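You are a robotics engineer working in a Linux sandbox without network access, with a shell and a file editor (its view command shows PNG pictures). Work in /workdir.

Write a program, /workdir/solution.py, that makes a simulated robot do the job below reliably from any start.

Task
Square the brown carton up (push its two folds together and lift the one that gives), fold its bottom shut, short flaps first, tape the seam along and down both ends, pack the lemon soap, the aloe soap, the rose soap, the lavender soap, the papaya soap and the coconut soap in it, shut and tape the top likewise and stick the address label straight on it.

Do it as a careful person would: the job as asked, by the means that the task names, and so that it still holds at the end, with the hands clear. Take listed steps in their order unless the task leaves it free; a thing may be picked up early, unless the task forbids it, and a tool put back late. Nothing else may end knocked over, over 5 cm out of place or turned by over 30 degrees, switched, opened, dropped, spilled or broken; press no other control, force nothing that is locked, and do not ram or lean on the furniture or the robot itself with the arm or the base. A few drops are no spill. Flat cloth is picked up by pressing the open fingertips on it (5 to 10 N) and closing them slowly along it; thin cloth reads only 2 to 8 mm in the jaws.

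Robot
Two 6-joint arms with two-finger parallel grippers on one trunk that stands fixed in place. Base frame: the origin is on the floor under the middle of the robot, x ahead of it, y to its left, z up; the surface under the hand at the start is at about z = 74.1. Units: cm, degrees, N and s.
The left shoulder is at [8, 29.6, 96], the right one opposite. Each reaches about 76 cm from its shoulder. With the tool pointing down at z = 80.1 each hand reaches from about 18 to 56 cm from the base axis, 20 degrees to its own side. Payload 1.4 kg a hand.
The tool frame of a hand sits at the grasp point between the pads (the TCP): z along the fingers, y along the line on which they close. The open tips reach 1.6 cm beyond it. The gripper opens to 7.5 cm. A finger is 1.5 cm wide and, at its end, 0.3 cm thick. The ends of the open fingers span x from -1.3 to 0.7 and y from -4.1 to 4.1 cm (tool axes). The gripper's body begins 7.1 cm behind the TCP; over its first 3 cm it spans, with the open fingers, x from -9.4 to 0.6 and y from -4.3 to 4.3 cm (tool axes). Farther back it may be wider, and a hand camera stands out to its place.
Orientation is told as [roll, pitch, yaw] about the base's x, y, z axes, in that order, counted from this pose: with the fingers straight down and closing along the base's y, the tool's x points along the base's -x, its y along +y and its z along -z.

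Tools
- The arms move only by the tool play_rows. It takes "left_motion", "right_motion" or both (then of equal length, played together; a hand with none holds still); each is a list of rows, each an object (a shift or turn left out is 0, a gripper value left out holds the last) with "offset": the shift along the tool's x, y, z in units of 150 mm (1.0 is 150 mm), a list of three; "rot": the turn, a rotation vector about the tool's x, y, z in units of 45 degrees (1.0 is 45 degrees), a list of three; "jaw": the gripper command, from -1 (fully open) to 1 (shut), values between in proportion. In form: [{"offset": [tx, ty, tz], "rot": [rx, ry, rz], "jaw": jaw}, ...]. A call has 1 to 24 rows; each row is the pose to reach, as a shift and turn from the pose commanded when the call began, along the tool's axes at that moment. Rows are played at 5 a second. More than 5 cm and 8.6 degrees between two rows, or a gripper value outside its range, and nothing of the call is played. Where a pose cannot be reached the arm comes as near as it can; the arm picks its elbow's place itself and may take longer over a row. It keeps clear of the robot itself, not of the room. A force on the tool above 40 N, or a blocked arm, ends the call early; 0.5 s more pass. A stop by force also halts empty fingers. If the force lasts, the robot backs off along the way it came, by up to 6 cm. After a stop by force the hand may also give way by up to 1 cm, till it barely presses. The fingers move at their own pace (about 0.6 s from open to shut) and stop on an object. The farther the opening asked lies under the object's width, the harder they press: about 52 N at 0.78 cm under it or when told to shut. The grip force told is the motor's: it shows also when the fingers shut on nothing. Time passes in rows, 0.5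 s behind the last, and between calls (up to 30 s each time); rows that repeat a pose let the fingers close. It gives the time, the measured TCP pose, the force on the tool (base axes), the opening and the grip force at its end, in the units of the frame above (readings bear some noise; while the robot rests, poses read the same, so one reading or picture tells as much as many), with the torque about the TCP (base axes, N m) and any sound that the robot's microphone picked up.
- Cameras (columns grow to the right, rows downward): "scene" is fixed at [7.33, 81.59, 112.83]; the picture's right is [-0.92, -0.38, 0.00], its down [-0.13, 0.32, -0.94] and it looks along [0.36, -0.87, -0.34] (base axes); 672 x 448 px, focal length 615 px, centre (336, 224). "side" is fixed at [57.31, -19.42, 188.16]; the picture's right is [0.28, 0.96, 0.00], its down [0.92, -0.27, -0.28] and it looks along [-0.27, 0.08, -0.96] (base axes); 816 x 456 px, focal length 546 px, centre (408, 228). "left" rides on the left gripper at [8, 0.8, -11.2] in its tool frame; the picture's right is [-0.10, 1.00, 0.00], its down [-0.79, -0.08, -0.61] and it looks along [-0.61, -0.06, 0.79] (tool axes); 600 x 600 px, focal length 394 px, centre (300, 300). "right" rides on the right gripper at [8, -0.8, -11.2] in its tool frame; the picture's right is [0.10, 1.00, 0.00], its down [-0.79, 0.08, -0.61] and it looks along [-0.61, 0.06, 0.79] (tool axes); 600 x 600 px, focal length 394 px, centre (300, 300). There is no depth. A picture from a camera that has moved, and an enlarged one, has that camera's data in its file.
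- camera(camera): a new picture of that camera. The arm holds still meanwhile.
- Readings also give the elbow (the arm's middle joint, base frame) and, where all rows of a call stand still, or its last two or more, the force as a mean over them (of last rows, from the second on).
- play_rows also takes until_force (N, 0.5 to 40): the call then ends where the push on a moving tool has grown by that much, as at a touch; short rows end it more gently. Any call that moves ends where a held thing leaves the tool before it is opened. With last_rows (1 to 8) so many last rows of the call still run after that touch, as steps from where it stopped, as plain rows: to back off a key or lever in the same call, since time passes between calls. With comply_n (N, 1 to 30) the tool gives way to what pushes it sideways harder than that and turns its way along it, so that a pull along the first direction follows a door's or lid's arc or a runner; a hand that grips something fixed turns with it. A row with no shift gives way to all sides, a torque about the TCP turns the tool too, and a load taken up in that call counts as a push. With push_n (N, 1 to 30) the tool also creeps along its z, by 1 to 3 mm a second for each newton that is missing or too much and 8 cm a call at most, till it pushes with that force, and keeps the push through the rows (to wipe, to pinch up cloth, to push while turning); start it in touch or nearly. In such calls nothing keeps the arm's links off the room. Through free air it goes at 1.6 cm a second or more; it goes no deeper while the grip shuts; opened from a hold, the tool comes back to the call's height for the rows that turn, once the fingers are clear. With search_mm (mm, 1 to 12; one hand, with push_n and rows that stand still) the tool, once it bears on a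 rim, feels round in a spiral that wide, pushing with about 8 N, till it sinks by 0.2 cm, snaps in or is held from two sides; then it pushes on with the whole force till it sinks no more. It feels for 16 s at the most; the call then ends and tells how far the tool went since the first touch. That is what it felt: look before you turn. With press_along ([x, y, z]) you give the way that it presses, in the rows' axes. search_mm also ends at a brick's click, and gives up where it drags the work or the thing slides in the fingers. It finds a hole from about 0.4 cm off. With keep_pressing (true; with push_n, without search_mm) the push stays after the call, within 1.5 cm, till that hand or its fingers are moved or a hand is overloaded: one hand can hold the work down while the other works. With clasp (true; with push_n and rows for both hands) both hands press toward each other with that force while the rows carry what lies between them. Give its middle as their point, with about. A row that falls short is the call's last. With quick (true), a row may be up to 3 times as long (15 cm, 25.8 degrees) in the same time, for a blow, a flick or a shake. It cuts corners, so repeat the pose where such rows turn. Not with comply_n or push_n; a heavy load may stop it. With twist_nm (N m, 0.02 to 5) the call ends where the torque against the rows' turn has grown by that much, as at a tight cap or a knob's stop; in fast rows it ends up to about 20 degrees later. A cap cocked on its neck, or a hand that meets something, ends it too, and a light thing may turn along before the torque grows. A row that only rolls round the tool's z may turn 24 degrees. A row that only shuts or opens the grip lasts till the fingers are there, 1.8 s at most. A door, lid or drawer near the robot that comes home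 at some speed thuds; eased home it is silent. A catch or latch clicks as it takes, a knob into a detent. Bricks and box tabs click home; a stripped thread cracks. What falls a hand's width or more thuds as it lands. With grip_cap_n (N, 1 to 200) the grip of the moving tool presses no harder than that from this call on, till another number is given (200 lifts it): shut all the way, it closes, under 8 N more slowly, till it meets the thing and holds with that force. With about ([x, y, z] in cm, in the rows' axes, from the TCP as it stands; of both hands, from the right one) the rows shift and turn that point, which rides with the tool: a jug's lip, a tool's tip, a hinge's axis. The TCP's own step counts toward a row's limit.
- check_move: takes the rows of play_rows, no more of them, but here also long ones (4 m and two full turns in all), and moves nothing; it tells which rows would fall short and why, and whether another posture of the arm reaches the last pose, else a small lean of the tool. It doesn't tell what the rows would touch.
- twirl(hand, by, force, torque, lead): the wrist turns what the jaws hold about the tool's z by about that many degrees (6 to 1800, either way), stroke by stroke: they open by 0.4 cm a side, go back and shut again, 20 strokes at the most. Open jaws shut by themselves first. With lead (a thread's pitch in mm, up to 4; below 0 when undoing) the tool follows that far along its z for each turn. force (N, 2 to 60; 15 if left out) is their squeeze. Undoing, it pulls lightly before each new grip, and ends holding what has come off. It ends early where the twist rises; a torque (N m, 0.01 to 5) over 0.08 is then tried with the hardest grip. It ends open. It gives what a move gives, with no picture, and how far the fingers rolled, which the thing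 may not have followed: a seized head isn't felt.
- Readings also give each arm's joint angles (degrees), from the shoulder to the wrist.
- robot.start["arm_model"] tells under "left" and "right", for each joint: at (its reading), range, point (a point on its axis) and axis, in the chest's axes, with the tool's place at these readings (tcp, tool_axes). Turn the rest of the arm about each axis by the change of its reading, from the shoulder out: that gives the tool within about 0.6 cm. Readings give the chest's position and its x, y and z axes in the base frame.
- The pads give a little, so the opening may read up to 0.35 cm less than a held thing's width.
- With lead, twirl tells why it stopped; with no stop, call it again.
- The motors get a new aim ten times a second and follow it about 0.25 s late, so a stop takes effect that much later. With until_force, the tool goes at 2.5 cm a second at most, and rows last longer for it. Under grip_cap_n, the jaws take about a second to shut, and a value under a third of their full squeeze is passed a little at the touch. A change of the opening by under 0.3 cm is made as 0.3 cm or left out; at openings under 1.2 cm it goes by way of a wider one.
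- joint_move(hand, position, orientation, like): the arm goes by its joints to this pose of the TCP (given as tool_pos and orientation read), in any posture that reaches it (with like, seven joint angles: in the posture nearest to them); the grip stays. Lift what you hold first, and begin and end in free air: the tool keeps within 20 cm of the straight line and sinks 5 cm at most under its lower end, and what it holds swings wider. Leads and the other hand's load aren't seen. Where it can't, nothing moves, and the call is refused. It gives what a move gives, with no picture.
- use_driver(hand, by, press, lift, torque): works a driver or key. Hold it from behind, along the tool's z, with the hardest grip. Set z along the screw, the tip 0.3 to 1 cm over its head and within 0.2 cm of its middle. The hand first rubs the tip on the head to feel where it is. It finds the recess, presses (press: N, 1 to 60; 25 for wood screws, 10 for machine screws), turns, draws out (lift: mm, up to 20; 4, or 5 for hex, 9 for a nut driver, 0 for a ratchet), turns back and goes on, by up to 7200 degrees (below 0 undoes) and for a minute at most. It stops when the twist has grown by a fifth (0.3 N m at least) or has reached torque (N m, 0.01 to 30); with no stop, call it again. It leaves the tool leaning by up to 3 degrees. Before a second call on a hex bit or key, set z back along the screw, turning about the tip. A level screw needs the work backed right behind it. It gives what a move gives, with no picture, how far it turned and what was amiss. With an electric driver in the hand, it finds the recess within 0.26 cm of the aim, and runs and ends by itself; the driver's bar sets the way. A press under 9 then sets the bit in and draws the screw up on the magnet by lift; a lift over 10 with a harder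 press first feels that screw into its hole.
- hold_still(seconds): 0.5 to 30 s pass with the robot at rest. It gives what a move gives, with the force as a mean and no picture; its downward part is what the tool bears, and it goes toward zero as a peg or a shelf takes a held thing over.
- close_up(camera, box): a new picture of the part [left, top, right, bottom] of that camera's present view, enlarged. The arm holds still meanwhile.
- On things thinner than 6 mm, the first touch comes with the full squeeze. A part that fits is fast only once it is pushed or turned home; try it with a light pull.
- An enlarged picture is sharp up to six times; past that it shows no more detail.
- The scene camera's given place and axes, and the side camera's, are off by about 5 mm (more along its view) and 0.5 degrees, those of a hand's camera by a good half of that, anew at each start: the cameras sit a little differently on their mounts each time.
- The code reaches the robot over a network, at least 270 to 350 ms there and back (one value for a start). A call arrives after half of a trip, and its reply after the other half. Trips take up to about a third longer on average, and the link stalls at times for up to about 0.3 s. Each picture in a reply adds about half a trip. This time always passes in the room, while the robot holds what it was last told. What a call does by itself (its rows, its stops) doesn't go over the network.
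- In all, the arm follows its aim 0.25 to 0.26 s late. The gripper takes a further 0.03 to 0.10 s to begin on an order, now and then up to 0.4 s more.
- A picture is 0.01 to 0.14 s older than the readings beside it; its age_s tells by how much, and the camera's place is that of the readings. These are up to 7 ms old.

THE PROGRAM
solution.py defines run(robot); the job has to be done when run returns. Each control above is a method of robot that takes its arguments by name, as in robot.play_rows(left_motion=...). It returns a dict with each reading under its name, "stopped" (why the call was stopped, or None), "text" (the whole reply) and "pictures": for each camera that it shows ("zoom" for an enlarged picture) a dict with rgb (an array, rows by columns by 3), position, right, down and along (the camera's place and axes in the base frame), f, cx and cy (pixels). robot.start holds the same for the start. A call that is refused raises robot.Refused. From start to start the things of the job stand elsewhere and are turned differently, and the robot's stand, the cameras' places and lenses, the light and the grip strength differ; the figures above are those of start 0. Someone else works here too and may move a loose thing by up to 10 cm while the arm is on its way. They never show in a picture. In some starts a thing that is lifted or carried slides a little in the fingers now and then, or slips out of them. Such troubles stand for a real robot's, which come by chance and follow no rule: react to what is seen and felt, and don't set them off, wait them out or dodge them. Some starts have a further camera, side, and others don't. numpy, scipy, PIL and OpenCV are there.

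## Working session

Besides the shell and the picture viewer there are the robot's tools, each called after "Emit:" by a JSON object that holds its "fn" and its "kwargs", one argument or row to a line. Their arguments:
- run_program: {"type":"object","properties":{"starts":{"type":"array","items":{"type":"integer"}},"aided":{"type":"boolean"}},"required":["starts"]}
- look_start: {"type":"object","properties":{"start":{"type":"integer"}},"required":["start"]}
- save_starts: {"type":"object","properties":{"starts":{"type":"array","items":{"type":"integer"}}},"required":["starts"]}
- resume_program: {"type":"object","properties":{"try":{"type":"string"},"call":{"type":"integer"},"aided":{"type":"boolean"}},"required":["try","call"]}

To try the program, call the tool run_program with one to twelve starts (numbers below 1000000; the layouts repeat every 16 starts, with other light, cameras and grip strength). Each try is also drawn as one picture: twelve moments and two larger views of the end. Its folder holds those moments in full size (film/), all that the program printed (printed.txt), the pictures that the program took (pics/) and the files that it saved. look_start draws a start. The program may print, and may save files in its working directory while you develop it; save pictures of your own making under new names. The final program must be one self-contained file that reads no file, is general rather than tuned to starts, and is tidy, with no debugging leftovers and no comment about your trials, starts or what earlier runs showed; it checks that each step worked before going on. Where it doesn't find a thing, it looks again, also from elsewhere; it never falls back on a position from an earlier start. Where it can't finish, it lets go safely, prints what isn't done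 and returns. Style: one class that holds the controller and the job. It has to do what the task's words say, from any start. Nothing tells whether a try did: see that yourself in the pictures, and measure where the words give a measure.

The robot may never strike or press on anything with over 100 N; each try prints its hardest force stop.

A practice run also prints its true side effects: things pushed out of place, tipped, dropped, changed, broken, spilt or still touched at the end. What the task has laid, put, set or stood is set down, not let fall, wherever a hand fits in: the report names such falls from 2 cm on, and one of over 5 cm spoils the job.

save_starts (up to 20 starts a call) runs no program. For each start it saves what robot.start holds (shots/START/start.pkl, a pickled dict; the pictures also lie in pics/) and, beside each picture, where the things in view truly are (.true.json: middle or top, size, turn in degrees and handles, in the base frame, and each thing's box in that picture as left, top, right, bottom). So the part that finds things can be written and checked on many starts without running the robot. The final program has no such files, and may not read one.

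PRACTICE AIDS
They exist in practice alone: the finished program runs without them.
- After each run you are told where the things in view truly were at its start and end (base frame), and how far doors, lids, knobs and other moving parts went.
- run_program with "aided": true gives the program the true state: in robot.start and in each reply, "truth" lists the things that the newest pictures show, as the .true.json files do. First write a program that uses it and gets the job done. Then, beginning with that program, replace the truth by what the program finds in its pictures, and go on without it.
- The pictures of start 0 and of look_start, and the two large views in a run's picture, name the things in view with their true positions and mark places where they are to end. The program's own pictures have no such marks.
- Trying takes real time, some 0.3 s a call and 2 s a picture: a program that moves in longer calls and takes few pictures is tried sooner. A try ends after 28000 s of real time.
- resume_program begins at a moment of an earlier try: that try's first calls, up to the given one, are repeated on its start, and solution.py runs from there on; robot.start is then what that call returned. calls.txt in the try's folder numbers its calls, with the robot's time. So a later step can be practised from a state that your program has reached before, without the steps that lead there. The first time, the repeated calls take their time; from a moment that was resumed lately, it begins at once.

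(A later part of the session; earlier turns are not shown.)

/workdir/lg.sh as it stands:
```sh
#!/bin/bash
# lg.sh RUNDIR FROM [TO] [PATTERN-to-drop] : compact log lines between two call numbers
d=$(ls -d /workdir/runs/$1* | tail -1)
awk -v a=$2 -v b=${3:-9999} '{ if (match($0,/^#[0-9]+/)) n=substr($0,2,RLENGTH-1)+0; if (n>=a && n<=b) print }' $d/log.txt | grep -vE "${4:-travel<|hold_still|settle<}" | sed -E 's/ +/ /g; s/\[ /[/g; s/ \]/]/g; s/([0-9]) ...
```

Emit:
{"fn": "resume_program", "kwargs": {
  "try": "061_start21",
  "call": 266,
  "aided": true
}}

```text
start 21: the program crashed; ended at 659 s after 35 calls; force stops 0; side effects: pc gun is still touched; soap carton back bottom is still touched; picture: runs/062_start21/film.png
truly, at the start (base frame, cm): brown carton middle [44.4, -14.1, 75.0], turned -109.0 degrees; lemon soap middle [59.7, 28.3, 77.4], turned -178.0 degrees; brown carton inside top [40.2, -12.6, 83.2], turned -109.0 degrees; aloe soap middle [50.2, 28.0, 77.4], turned -178.0 degrees; rose soap middle [60.0, 18.2, 77.4], turned -178.0 degrees; lavender soap middle [50.5, 17.9, 77.4], turned -178.0 degrees; papaya soap middle [60.3, 8.2, 77.4], turned -178.0 degrees; coconut soap middle [50.8, 7.9, 77.4], turned -178.0 degrees; address label middle [45.0, -67.9, 83.4], turned -80.0 degrees; brown carton front bottom flap middle [35.8, -11.0, 75.0], turned to 0.0 degrees (shut 90.0, open 0.0); brown carton left bottom flap middle [37.2, -8.3, 75.7], turned to 0.0 degrees (shut 90.0, open 0.0); brown carton back bottom flap middle [30.5, -26.1, 75.9], turned to 0.0 degrees (shut 90.0, open 0.0); brown carton left wall middle [45.4, -11.2, 75.7], turned to 2.0 degrees (shut 90.0, open 0.0); brown carton right bottom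 flap middle [29.8, -29.1, 75.3], turned to -0.0 degrees (shut 90.0, open 0.0); brown carton back wall middle [39.1, -29.2, 75.9], turned to 178.0 degrees (shut 90.0, open 0.0); brown carton right wall middle [38.1, -32.0, 75.3], turned to 2.0 degrees (shut 90.0, open 0.0)
truly, at the end (base frame, cm): brown carton middle [32.4, -13.6, 88.0], turned -61.0 degrees; lemon soap middle [59.7, 28.3, 77.4], turned -178.0 degrees; brown carton inside top [39.6, -9.7, 92.4], turned -61.0 degrees; aloe soap middle [50.2, 28.0, 77.4], turned -178.0 degrees; rose soap middle [60.0, 18.2, 77.4], turned -178.0 degrees; lavender soap middle [50.5, 17.9, 77.4], turned -178.0 degrees; papaya soap middle [60.3, 8.2, 77.4], turned -178.0 degrees; coconut soap middle [50.8, 7.9, 77.4], turned -178.0 degrees; address label middle [45.0, -67.9, 83.4], turned -80.0 degrees; brown carton left bottom flap middle [36.2, -3.6, 92.1], turned to 97.3 degrees (shut 90.0, open 0.0); red tape gun middle [29.4, 9.0, 106.7], turned -57.0 degrees; brown carton left wall middle [34.3, 0.0, 88.0], turned to 88.5 degrees (shut 90.0, open 0.0); brown carton back bottom flap middle [43.4, -8.0, 93.0], turned to 90.4 degrees (shut 90.0, open 0.0); brown carton back wall middle [47.0, -6.1, 88.0], turned to 91.5 degrees (shut 90.0, open 0.0); brown carton front bottom flap middle [36.0, -11.6, 93.0], turned to 90.5 degrees (shut 90.0, open 0.0); brown carton left top flap middle [34.3, 0.0, 79.2], turned to -0.8 degrees (shut 90.0, open 0.0)
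truly, parts that move: brown carton front bottom flap turns from 90 (shut) to 0 (open) degrees: 0 at the start, 0 to 90.6 on the way, 90.5 at the end; brown carton left bottom flap turns from 90 (shut) to 0 (open) degrees: 0 at the start, 0 to 97.5 on the way, 97.3 at the end; brown carton back bottom flap turns from 90 (shut) to 0 (open) degrees: 0 at the start, 0 to 90.5 on the way, 90.4 at the end; brown carton left wall turns from 90 (shut) to 0 (open) degrees: 2 at the start, 2 to 91.2 on the way, 88.5 at the end; brown carton right bottom flap turns from 90 (shut) to 0 (open) degrees: -0 at the start, -0 to 93.9 on the way, 93.8 at the end; brown carton back wall turns from 90 (shut) to 0 (open) degrees: 178 at the start, 88.8 to 178 on the way, 91.5 at the end; brown carton right wall turns from 90 (shut) to 0 (open) degrees: 2 at the start, 2 to 88.6 on the way, 88.6 at the end; brown carton left top flap turns from 90 (shut) to 0 (open) degrees: -0.9 at the start, -0.9 to -0.8 on the way, -0.8 at the end
Traceback (most recent call last):
  File "solution.py", line 5, in run
    exp.run(robot)
    ~~~~~~~^^^^^^^
  File "/workdir/dev/exp.py", line 4, in run
    s.tape(BOTTOM); s.look_at_carton()
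    ~~~~~~^^^^^^^^
  File "/workdir/dev/sol.py", line 1503, in tape
    self.settle({"right": self.rolling([point])[0]}, within=0.6)
    ~~~~~~~~~~~^^^^^^^^^^^^^^^^^^^^^^^^^^^^^^^^^^^^^^^^^^^^^^^^^
  File "/workdir/dev/sol.py", line 769, in settle
    self.move(aims, step=1.0)
    ~~~~~~~~~^^^^^^^^^^^^^^^^
  File "/workdir/dev/sol.py", line 756, in move
    self.play({hand: [*path] + [path[-1]] * rest for hand, path in paths.items()})
    ~~~~~~~~~^^^^^^^^^^^^^^^^^^^^^^^^^^^^^^^^^^^^^^^^^^^^^^^^^^^^^^^^^^^^^^^^^^^^^
  File "/workdir/dev/hook.py", line 46, in play
    try: super().play(paths)
         ~~~~~~~~~~~~^^^^^^^
  File "/workdir/dev/sol.py", line 750, in play
    raise RuntimeError(reply["stopped"] or "a pose is out of reach")
RuntimeError: a pose is out of reach
```

```bash
cd /workdir && wc -l src/*.py
```

```text
  144 src/a_geometry.py
  128 src/b_arm.py
  120 src/c_things.py
  292 src/d_sight.py
  202 src/e_control.py
  161 src/f_look.py
  186 src/g_square.py
  152 src/h_flaps.py
  114 src/i_tape.py
   43 src/j_turn.py
   75 src/k_soaps.py
   57 src/l_label.py
 1674 total
```

```bash
cd /workdir && ./lg.sh 062 266 999 'travel<' | cut -c1-260 | tail -60
```

```text
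#269 SEEK gun [32.2 -58.8 78.3 30.5] q1.00 err[-0.3 -0.3 -0.1] -0.5
#270 t584 take_gun<tape |R [34.4 -57.8 78.7] e[0.3 -0.1 0.6] F[0 0 1] w5.5 
#271 t585 settle<take_gun |R [34.1 -57.7 78.1] e[0.4 -0.1 0.7] F[-1 0 2] w5.5 
#272 t587 grip<take_gun |R [34.1 -57.7 77.9] e[0.3 -0.1 0.5] F[0 1 1] w2.2 
#273 t589 take_gun<tape |R [34.1 -57.5 79.9] e[0 0.2 -0.7] F[1 0 -4] w2.2 
#274 t592 tape |R [34.3 -57.6 91.7] e[0.2 0.1 -0.8] F[0 -1 -5] w2.2 
#278 FIT q0.85 C[39.7 -9.7 87.6] u119 sh89 bot[49 98 52 92] err[0.1 -0.1 0.1] 0.3 sh0
#279 t602 settle<tape |L [37.2 -5.2 102.6] e[-0.2 0.3 -0.1] F[-1 1 0] w7.5 
#280 t606 tape |L [36.2 -4 94.3] e[4.1 -4.8 7.9] F[-4 4 17] w7.4 
#283 FIT q0.84 C[39.7 -9.6 87.6] u119 sh89 bot[90 90 90 90] err[0.2 0.1 0.1] 0.4 sh0
#285 t617 tape |R [52 -31.5 105.4] e[0 -0.2 0.6] F[0 0 -3] w2.2 
#286 t618 settle<tape |R [51.9 -31.3 104.8] e[0 -0.2 0.6] F[0 -1 -3] w2.2 
#287 GUN [-14.6 -7 110 0 0] roller [-14.2 -0.2 -6.7] believed [-14.6 -0.1 -7] slope 110 axis [1.2 -0.9] carton moved [-0.2 -0.1 -0.1] 0
#288 t624 roll<tape |R [50.8 -29.6 106.4] e[2.7 -4.1 0.4] F[4 -6 -4] w2.2 |L [36.2 -4.1 94.3] e[3.4 -3.8 7.8] F[-4 6 20] w7.4 ; rip
#289 GUN [-12.6 -4 110 7 1] roller [-12.5 0.4 -5] believed [-11.6 0.7 -4.8] slope 111 axis [0.7 -0.3] carton moved [-0.1 -0.1 -0.1] 0
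#291 t634 roll<tape |R [39.2 -8.7 114.3] e[0.8 -0.4 4.8] F[0 0 1] w2.2 |L [36.2 -4 94.1] e[4.7 -5.5 8.4] F[-3 3 20] w7.4 ; rip, rip; rip
#292 GUN [-4.6 1.2 65 0.5 -6] roller [-5.2 0.8 0.9] believed [-4.9 1 0.7] slope 64 axis [0.4 0] carton moved [-0.1 -0.1 -0.1] 0
#293 t637 tape |L [35.9 -3.1 99.9] e[-0.2 -0.1 -0.7] F[-1 0 -1] w7.5 
touch left [-9.6 -39.3 110] 2.3
#295 t646 tape |L [41.1 2.3 94.4] e[0.8 -2.5 6.1] F[0 -1 12] w0.0 
#297 t656 roll<tape |R [27 14 109.7] e[0.1 -0.4 0] F[-1 -1 -4] w2.2 |L [41.1 2.3 94.4] e[0.5 -2.3 6] F[0 1 14] w0.0 ; rip, rip, rip; rip, rip
#298 GUN [11.6 1.2 40 2 -3] roller [14.3 -0.7 -0.9] believed [14.5 -0.5 -0.7] slope 45 axis [-3.9 -1.1] carton moved [-0.1 -0.1 -0.1] 0
#299 t658 roll<tape |R [26.8 14.6 110.1] e[0.3 -0.6 0] F[-1 -1 -4] w2.2 |L [41.2 2.3 94.4] e[0.7 -2.4 6.1] F[0 0 14] w0.0 
#300 GUN [13.4 0.8 40 1 0] roller [14.4 -0.8 -0.1] believed [14.4 -0.5 0.2] slope 43 axis [-2.3 -2.1] carton moved [-0.1 -0.1 -0.1] 0
#301 t659 settle<tape |R [26.8 14.6 110.2] e[0 0 0] F[-1 -2 -4] w2.2 right hand out of reach, approached as far as the arm can: row 1 (row 1: the arm would meet the other arm; short by 0.4 cm and 5.0 
```

```bash
cd /workdir && cat src/a_geometry.py src/b_arm.py src/c_things.py
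```

```text
"""Squares a carton up, tapes its bottom, packs six soaps, tapes its top and labels it.

Units are cm, degrees and N. Poses are 4 x 4 matrices in the base frame. The geometry
functions also take stacks of values, so that many candidate motions are rated at once.
"""
import re
from itertools import combinations
from types import SimpleNamespace

import cv2
import numpy as np
from scipy.optimize import least_squares
from scipy.spatial.transform import Rotation

X, Y, Z = np.eye(3)


# Geometry

def vec(*values):
    return np.stack(np.broadcast_arrays(*values), -1).astype(float)


def norm(vectors):
    return np.linalg.norm(vectors, axis=-1)


def unit(vectors):
    return vectors / np.maximum(norm(vectors), 1e-12)[..., None]


def sind(angle):
    return np.sin(np.radians(angle))


def cosd(angle):
    return np.cos(np.radians(angle))


def atan2d(y, x):
    return np.degrees(np.arctan2(y, x))


def wrap(angle, period=360.0):
    return (angle + period / 2) % period - period / 2


def mix(a, b, share):
    return a + (b - a) * np.clip(share, 0, 1)


def from_rotvec(degrees):
    degrees = np.asarray(degrees, float)
    return Rotation.from_rotvec(np.radians(degrees).reshape(-1, 3)).as_matrix().reshape(degrees.shape + (3,))


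def rotvec(matrix):
    turns = Rotation.from_matrix(matrix[..., :3, :3].reshape(-1, 3, 3)).as_rotvec()
    return np.degrees(turns).reshape(matrix.shape[:-2] + (3,))


def pose(position=(0, 0, 0), axes=np.eye(3)):
    position = np.asarray(position, float)
    matrix = np.zeros(np.broadcast_shapes(position.shape[:-1], axes.shape[:-2]) + (4, 4))
    matrix[..., :3, :3], matrix[..., :3, 3], matrix[..., 3, 3] = axes[..., :3, :3], position, 1
    return matrix


def shift(x=0, y=0, z=0):
    return pose(vec(x, y, z))


def turn(x=0, y=0, z=0):
    """A turn by this rotation vector."""
    return pose(axes=from_rotvec(vec(x, y, z)))


def level(x, y, z, yaw):
    return shift(x, y, z) @ turn(z=yaw)


def place(matrix):
    return matrix[..., :3, 3]


def heading(matrix, axis=0):
    return atan2d(matrix[..., 1, axis], matrix[..., 0, axis])


def inverse(matrix):
    return np.linalg.inv(matrix)


def apply(matrix, points):
    return (matrix[..., :3, :3] @ np.asarray(points, float)[..., None])[..., 0] + place(matrix)


def blend(a, b, share):
    axes = a[:3, :3] @ from_rotvec(share * rotvec(inverse(a) @ b))
    return pose(place(a) + share * (place(b) - place(a)), axes)


def apart(a, b):
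    """Distance and angle between two poses."""
    return norm(place(a) - place(b)), norm(rotvec(inverse(a) @ b))


def in_rows(ways, step, bend):
    """Divides equally long lists of poses alike, into rows of at most so many cm and degrees. Drops the first pose."""
    counts = np.max([np.divide(apart(way[:-1], way[1:]), [[step], [bend]]) for way in ways.values()], (0, 1)).astype(int) + 1
    return {name: np.array([blend(way[leg], way[leg + 1], (row + 1) / count) for leg, count in enumerate(counts) for row in range(count)])
            for name, way in ways.items()}


def block(frame, xs, ys, zs):
    """A cuboid between these bounds of a frame, as its middle's pose and its half sizes."""
    bounds = np.array([xs, ys, zs], float)
    return frame @ pose(bounds.mean(1)), np.ptp(bounds, axis=1) / 2


def block_gaps(points, blocks):
    """Signed distance of each point of some point sets from the nearest block."""
    points = np.swapaxes(points, -1, -2).astype(np.float32)
    gaps = np.full(points.shape[:-2] + points.shape[-1:], 99, np.float32)
    for middle, half in blocks:
        back = inverse(middle).astype(np.float32)
        over = np.abs(back[..., :3, :3] @ points + back[..., :3, 3:]) - half[:, None].astype(np.float32)
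        gaps = np.minimum(gaps, np.sqrt((np.maximum(over, 0) ** 2).sum(-2)) + np.minimum(over.max(-2), 0))
    return gaps


def search(cost, bounds, count=160, rounds=7):
    """Cross-entropy search. The cost takes one column of values for each pair of bounds."""
    random = np.random.default_rng(0)
    low, high = np.array(bounds, float).T
    trials = random.uniform(low, high, (2 * count, len(low)))
    trials[0] = (low + high) / 2
    for _ in range(rounds):
        costs = cost(*trials.T[:, :, None])
        elite = trials[np.argsort(costs)[:count // 10]]
        spread = elite.std(0) + (high - low) / 100
        trials = np.clip(random.normal(elite[random.integers(4, size=count)], 0.7 * spread), low, high)
        trials[:4] = elite[:4]
    return elite[0], costs.min()
# The arms

SIDE = {"left": 1.0, "right": -1.0}
OTHER = {"left": "right", "right": "left"}
DOWNWARD = turn(y=180)
JOINT_RANGE = np.array([[-148, 173], [-88, 118], [2, 175], [-88, 88], [2, 178], [-118, 118]], float)
JOINT_STIFFNESS = vec(80, 80, 80, 10, 10, 10)
UPPER_ARM, FOREARM, FOREARM_BEND, WRIST_LINK = 26.4, 25.22, 13.76, 7.4
KNUCKLE = vec(-4.4, 0, -16.63)
TIP = vec(-0.3, 0, 1.6)
WIDE_OPEN = 7.5
NO_LOAD = np.zeros((0, 4)), 0 * Z, TIP  # balls, weight and centre
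FINGER_BALLS = np.array([
    [0.1, 0.2, 1.1, 0.5], [-1, 0.2, 1.1, 0.5], [0, 0.4, -0.5, 0.6], [-2.2, 0.4, -0.5, 0.6],
    [-0.2, 0.7, -2.1, 0.8], [-3.3, 0.7, -2.1, 0.8], [-0.4, 0.9, -3.8, 1], [-2.8, 0.9, -3.8, 1],
    [-5.1, 0.9, -3.8, 1], [-0.7, 1.2, -5.8, 1.3], [-4.2, 1.2, -5.8, 1.3], [-7.8, 1.2, -5.8, 1.3]])
PALM_BALLS = np.array(
    [[x, y, -8.8, 2.1] for x in (-1.1, -4.4, -7.7) for y in (-2.6, 2.6)]
    + [[-1.1, 0, -8.8, 2], [-7.7, 0, -10, 2.3], [-4.4, 0, -12.5, 3.2], [-4.4, 0, -16.6, 3.4]]
    + [[x, 0, -12.8, 0.9] for x in (1, 3.5, 6)] + [[8.7, 0, -12, 1.8]])
SURVEY_POSTURES = np.array([
    [25, 15, 85, 65, 45, 100], [60, -30, 100, 70, 85, 90], [25, -5, 120, 65, 110, 100], [45, -35, 125, 40, 105, 20],
    [20, -35, 120, 70, 90, 0], [-15, 15, 120, 70, 40, -10], [-45, -5, 115, 75, 60, -95], [40, 20, 105, 65, 130, -75],
    [70, -35, 110, 70, 130, -90], [65, -15, 85, 70, 120, -95], [10, -5, 105, 75, 135, -95], [-15, 5, 95, 65, 120, -90],
    [-5, -25, 110, 70, 125, -90]], float)


def arm_joints(hand, tool):
    """Joint angles for a tool pose, and the degrees left to the nearest stop."""
    side = SIDE[hand]
    x, y, z = np.moveaxis(apply(tool, KNUCKLE) - vec(6, 30 * side, 96), -1, 0)
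    local = turn(z=-atan2d(y, x)) @ tool @ DOWNWARD
    pitch = atan2d(local[..., 0, 2], local[..., 2, 2])
    roll = -np.degrees(np.arcsin(np.clip(local[..., 1, 2], -1, 1)))
    spin = atan2d(local[..., 1, 0], local[..., 1, 1])
    out, up = np.hypot(x, y) - 2 + WRIST_LINK * sind(pitch), z + WRIST_LINK * cosd(pitch)
    stretch = (out**2 + up**2 - UPPER_ARM**2 - FOREARM**2) / (2 * UPPER_ARM * FOREARM)
    bend = np.degrees(np.arccos(np.clip(stretch, -1, 1)))
    q2 = atan2d(out, up) - atan2d(FOREARM * sind(bend), UPPER_ARM + FOREARM * cosd(bend))
    q3 = bend + FOREARM_BEND
    joints = vec(-side * atan2d(y, x), q2, q3, wrap(pitch + 180 - q2 - q3), 90 + side * roll, side * spin)
    return joints, np.minimum(joint_margin(joints), (0.985 - stretch) * 150)


def outward(hand, point):
    return atan2d(point[1] - 30 * SIDE[hand], point[0] - 6)


def joint_margin(joints):
    return np.minimum(joints - JOINT_RANGE[:, 0], JOINT_RANGE[:, 1] - joints).min(-1)


def arm_chain(hand, joints):
    """The tool pose, and points along the upper arm, the forearm and the wrist."""
    side = SIDE[hand]
    q1, q2, q3, q4, q5, q6 = np.moveaxis(joints, -1, 0)

    def along(angle):
        return vec(sind(angle) * cosd(q1), -side * sind(angle) * sind(q1), cosd(angle))

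    shoulder = vec(6, 30 * side, 96) + 2 * along(90)
    wrist = shoulder + UPPER_ARM * along(q2) + FOREARM * along(q2 + q3 - FOREARM_BEND)
    knuckle = wrist + WRIST_LINK * along(q2 + q3 + q4)
    axes = turn(z=-side * q1) @ turn(y=q2 + q3 + q4 - 180) @ turn(x=side * (q5 - 90)) @ turn(z=side * q6)
    links = [shoulder + length * along(q2) for length in (13, 20, 26)]
    links += [wrist - length * along(q2 + q3) for length in (0, 4, 8, 12, 16, 21)]
    links.append(knuckle + 6 * along(q2 + q3 + q4 - 90))
    return pose(knuckle, axes @ DOWNWARD) @ pose(-KNUCKLE), np.stack(links, -2)


def arm_balls(hand, joints, opening, load):
    """Centres and radii of balls that cover an arm, with their distances from the fingertips."""
    tool, links = arm_chain(hand, joints)
    finger = FINGER_BALLS + vec(0, opening / 2, 0, 0)
    balls = np.r_[finger, finger * vec(1, -1, 1, 1), PALM_BALLS, load]
    centres = balls[:, :3] @ np.swapaxes(tool[..., :3, :3], -1, -2) + place(tool)[..., None, :]
    count = links.shape[-2]
    return (np.concatenate([centres, links], -2), np.r_[balls[:, 3], [3.8] * count],
            np.r_[np.abs(balls[:, 2] - TIP[2]), [20] * count])


def pressing(hand, tool, force, point=TIP):
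    """The command under which the soft arm, held at this pose, exerts a force at a point of the tool."""
    joints = arm_joints(hand, tool)[0]
    here = apply(arm_chain(hand, joints)[0], point)
    nudged = apply(arm_chain(hand, joints[..., None, :] + 0.01 * np.eye(6))[0], point)
    levers = (nudged - here[..., None, :]) / 100 / np.radians(0.01)
    torques = (levers * np.asarray(force, float)[..., None, :]).sum(-1)
    return arm_chain(hand, joints + np.degrees(torques / JOINT_STIFFNESS))[0]


def fingertip(point, lean_x, lean_y, yaw):
    """The tool pose with the fingertips at a point, pointing down and leaning toward +x and +y."""
    return pose(point, turn(lean_y, -lean_x) @ turn(z=yaw) @ DOWNWARD) @ pose(-TIP)


# The errors of a camera are 18 numbers: shift and turn of its mount, then, if it rides on an arm,
# the offsets of the six joints, and shift and turn of the arm's foot.

ERROR_SIZES = np.r_[0.15, 0.15, 0.5, 0.2, 0.2, 0.2, 0.3, 0.3, 0.3, 2.5, 2.5, 2.5, 0.8, 0.5, 0.4, 0.3, 0.8, 0.3]
JOINT_PLAY = vec(0.16, 0.07, 0.07, 0.1, 0.1, 0.1)
JOINT_SAG = vec(0, 0.25, 0.25, 1.1, 1.9, 0) / 30


def nudge(values):
    return pose(values[..., :3], from_rotvec(values[..., 3:6]))


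def arm_errors(hand, joints, errors):
    """By how much the joints truly stand off their readings, and how the whole arm is displaced."""
    heights = apply(arm_chain(hand, joints[..., None, :] + 0.01 * np.eye(7, 6))[0], (-3, 0, -10))[..., 2]
    levers = (heights[..., :6] - heights[..., 6:]) / np.radians(0.01)
    foot = shift(6, 30 * SIDE[hand], 96)
    return errors[..., 6:12] - JOINT_SAG * levers, foot @ nudge(errors[..., 12:]) @ inverse(foot)


def true_tool(hand, tool, errors):
    """Where a tool truly is that the robot reads at this pose."""
    joints = arm_joints(hand, tool)[0]
    offsets, displaced = arm_errors(hand, joints, errors)
    return displaced @ arm_chain(hand, joints + offsets)[0]


def told_tool(hand, tool, errors):
    """What to command, short of the joints' stops, so that a tool truly gets to this pose."""
    offsets, displaced = arm_errors(hand, arm_joints(hand, tool)[0], errors)
    joints = arm_joints(hand, inverse(displaced) @ tool)[0] - offsets
    return arm_chain(hand, np.clip(joints, JOINT_RANGE[:, 0] + [1, 1, 22, 1, 1, 1], JOINT_RANGE[:, 1] - 1))[0]
# The things. The carton's frame lies in its middle: x along the long walls, z toward the top.

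LENGTH, WIDTH, HALF_HEIGHT, FLAP, BOARD = 22.0, 16.0, 5.1, 8.0, 0.36
FRONT, LEFT, BACK, RIGHT = range(4)
BOTTOM, TOP = range(2)
ROBOT_BLOCKS = [block(pose(), (-10, 14), (-42, 42), (84.5, 89.5)), block(pose(), (-2.5, 2.5), (-2.5, 2.5), (89, 200))]


def wall_frame(wall, shear=90):
    """A frame in the middle of a wall's inner face: x along it, y into the carton."""
    x, y, yaw = ((WIDTH / 2 * cosd(shear), -WIDTH / 2 * sind(shear), 0), (LENGTH / 2, 0, 180 - shear))[wall % 2]
    return turn(z=180 * (wall // 2)) @ shift(x, y) @ turn(z=yaw)


def flap_frame(wall, end, angle, shear=90):
    """A frame on a flap's crease: x along it, y toward the flap's inner side, z to its free edge."""
    crease = HALF_HEIGHT - BOARD * (wall % 2)
    return wall_frame(wall, shear) @ turn(y=180 * (end == BOTTOM)) @ shift(z=crease) @ turn(x=-angle)


def half_span(wall):
    return (LENGTH, WIDTH)[wall % 2] / 2


def pinch(along, lean, flip):
    """A tool pose on a flap's free edge, in the flap's frame."""
    return shift(along, -BOARD / 2, FLAP - 2) @ turn(y=180 + lean) @ turn(z=180 * (flip > 0))


def lying(ground, shear):
    """The carton's pose when its front wall lies on a frame's origin, with the top flaps toward that frame's x."""
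    return ground @ pose((0, 0, BOARD), np.c_[Y, Z, X]) @ inverse(wall_frame(FRONT, shear))


def carton_blocks(carton, shear, flaps):
    """The walls by their number, and the flaps by end and wall."""
    blocks = {}
    for wall in range(4):
        half = half_span(wall)
        blocks[wall] = block(carton @ wall_frame(wall, shear), (-half, half), (-BOARD, 0), (-HALF_HEIGHT, HALF_HEIGHT))
        for end in (BOTTOM, TOP):
            frame = carton @ flap_frame(wall, end, flaps[end][wall], shear)
            blocks[end, wall] = block(frame, (BOARD - half, half - BOARD), (-BOARD, 0), (0, FLAP))
    return blocks


# The gun's frame lies in its handle: x toward the roller, z up as it lies on its side.

ROLL, ROLLER, ROLLER_RADIUS, HANDLE_WIDTH, GUN_WEIGHT = vec(12.5, 2.5, 0), vec(23.3, -3.25, 0), 1.25, 2.2, 4.3
GUN_BALLS = np.array([[*ROLL + 3 * vec(cosd(angle), sind(angle), 0), 3] for angle in range(0, 360, 60)]
                     + [[-4.5, 0, 0, 1.8], [5, 0, 0, 1.8], [19, -1.5, 0, 2.5], [22.8, -2.6, -1.5, 1.4], [22.8, -2.6, 1.5, 1.4]])


def gun_grasp(lean):
    return shift(2.2, 0, -0.3) @ turn(y=180 - lean)


TAPING_GRASP = gun_grasp(6) @ turn(z=180)

# The roller's track: its place along the seam and above it, the handle's slope, and its force along and up.

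END = LENGTH / 2 + BOARD + ROLLER_RADIUS
ONSET = [(-END - 2, -7, 110, 0, 0), (-END, -7, 110, 2, 0), (-END, -7, 110, 7, 0), (-END, -4, 110, 7, 1)]
OVER_THE_EDGE = [(-END, -2, 100, 5, 0.5), (-END, -0.8, 92, 3, 0.5), (-END + 0.4, 0.9, 90, 1.5, 0), (-END + 1.25, 1.25, 88, 0.5, -3),
                 (-END + 2.7, 1.25, 80, 0.5, -6), (-END + 5.2, 1.25, 72, 0.5, -6), (-END + 8, 1.25, 65, 0.5, -6)]
ALONG_THE_SEAM = [(0, 1.25, 55, 1, -6), (5, 1.25, 47, 1.5, -6), (END - 2.5, 1.25, 42, 1.5, -6), (END - 1, 1.25, 40, 2, -3)]
PAST_THE_EDGE = [(END + 0.8, 0.8, 40, 1, 0), (END + 0.5, -1.5, 40, 0, -1)]
DOWN_THE_END = [(END, -1.8, 40, -6, -1), (END, -6.5, 40, -6, -2.5)]
CUT = [(END, -6.5, 58, -6, -1), (END + 1, -6.5, 70, -6, -1)]
LIFT_OFF = [(END + 5, -4, 70, 0, 0), (END + 4, 7, 70, 0, 0)]


def gun_shape(gun):
    """The handle, the core of the roll and the roller."""
    return [block(gun, (-6, 6.8), (-1.1, 1.1), (-1.6, 1.6)), block(gun @ pose(ROLL), (-3.8, 3.8), (-3.8, 3.8), (-2.4, 2.4)),
            block(gun @ pose(ROLLER), (-1, 1), (-1, 1), (-2.6, 2.6))]


def gun_blocks(gun):
    return [block(gun, (-6, 7), (-1.1, 1.1), (-3, 1.6)), block(gun, (7, 24.5), (-4.5, 8), (-3, 3))]


# The frames of the other things lie in their upper faces, that of the leaflet at its foot.

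SOAPS = ("lemon", "aloe", "rose", "lavender", "papaya", "coconut")
SOAP_BALLS, SOAP_WEIGHT = np.array([[-1.8, 0, 0, 2.8], [1.8, 0, 0, 2.8]]), 1.0
LABEL_HALF = vec(5.7, 3.8, 0.05)
HANGING_LABEL = np.array([[0, 0, 5, 4], [0, 0, 9, 4.5]])


def label_grip(along, up, pitch, aside):
    """The tool's pose, in the label's frame, as it holds the label's near end, and moved on from there."""
    return shift(along + 1.5 - LABEL_HALF[0], 0, up) @ turn(y=90 + pitch) @ turn(z=90) @ turn(y=-aside) @ pose(-TIP)


def soap_shape(top, width):
    return [(top @ shift(z=-0.31 * width), np.multiply.outer(width, (0.772, 0.5, 0.31)))]


def board_shape(top, length, width):
    return [(top @ shift(z=-0.6), vec(length, width, 1.2) / 2)]


def label_shape(label):
    return [(label @ shift(z=-LABEL_HALF[2]), LABEL_HALF)]


def leaflet_shape(foot):
    return [block(foot @ turn(y=-60), (0, 30.1), (-21, 21), (-0.2, 0))]


def table_shape(edge):
    return [block(edge, (0, 60), (-48, 48), (-2, 0))]


def feeder_blocks(label):
    return [block(label, (-3.5, 8.6), (-5.9, 5.9), (-8.6, 0)), *label_shape(label)]


BULK = {"gun": gun_blocks, "label": feeder_blocks, "table edge": lambda edge: []}
```

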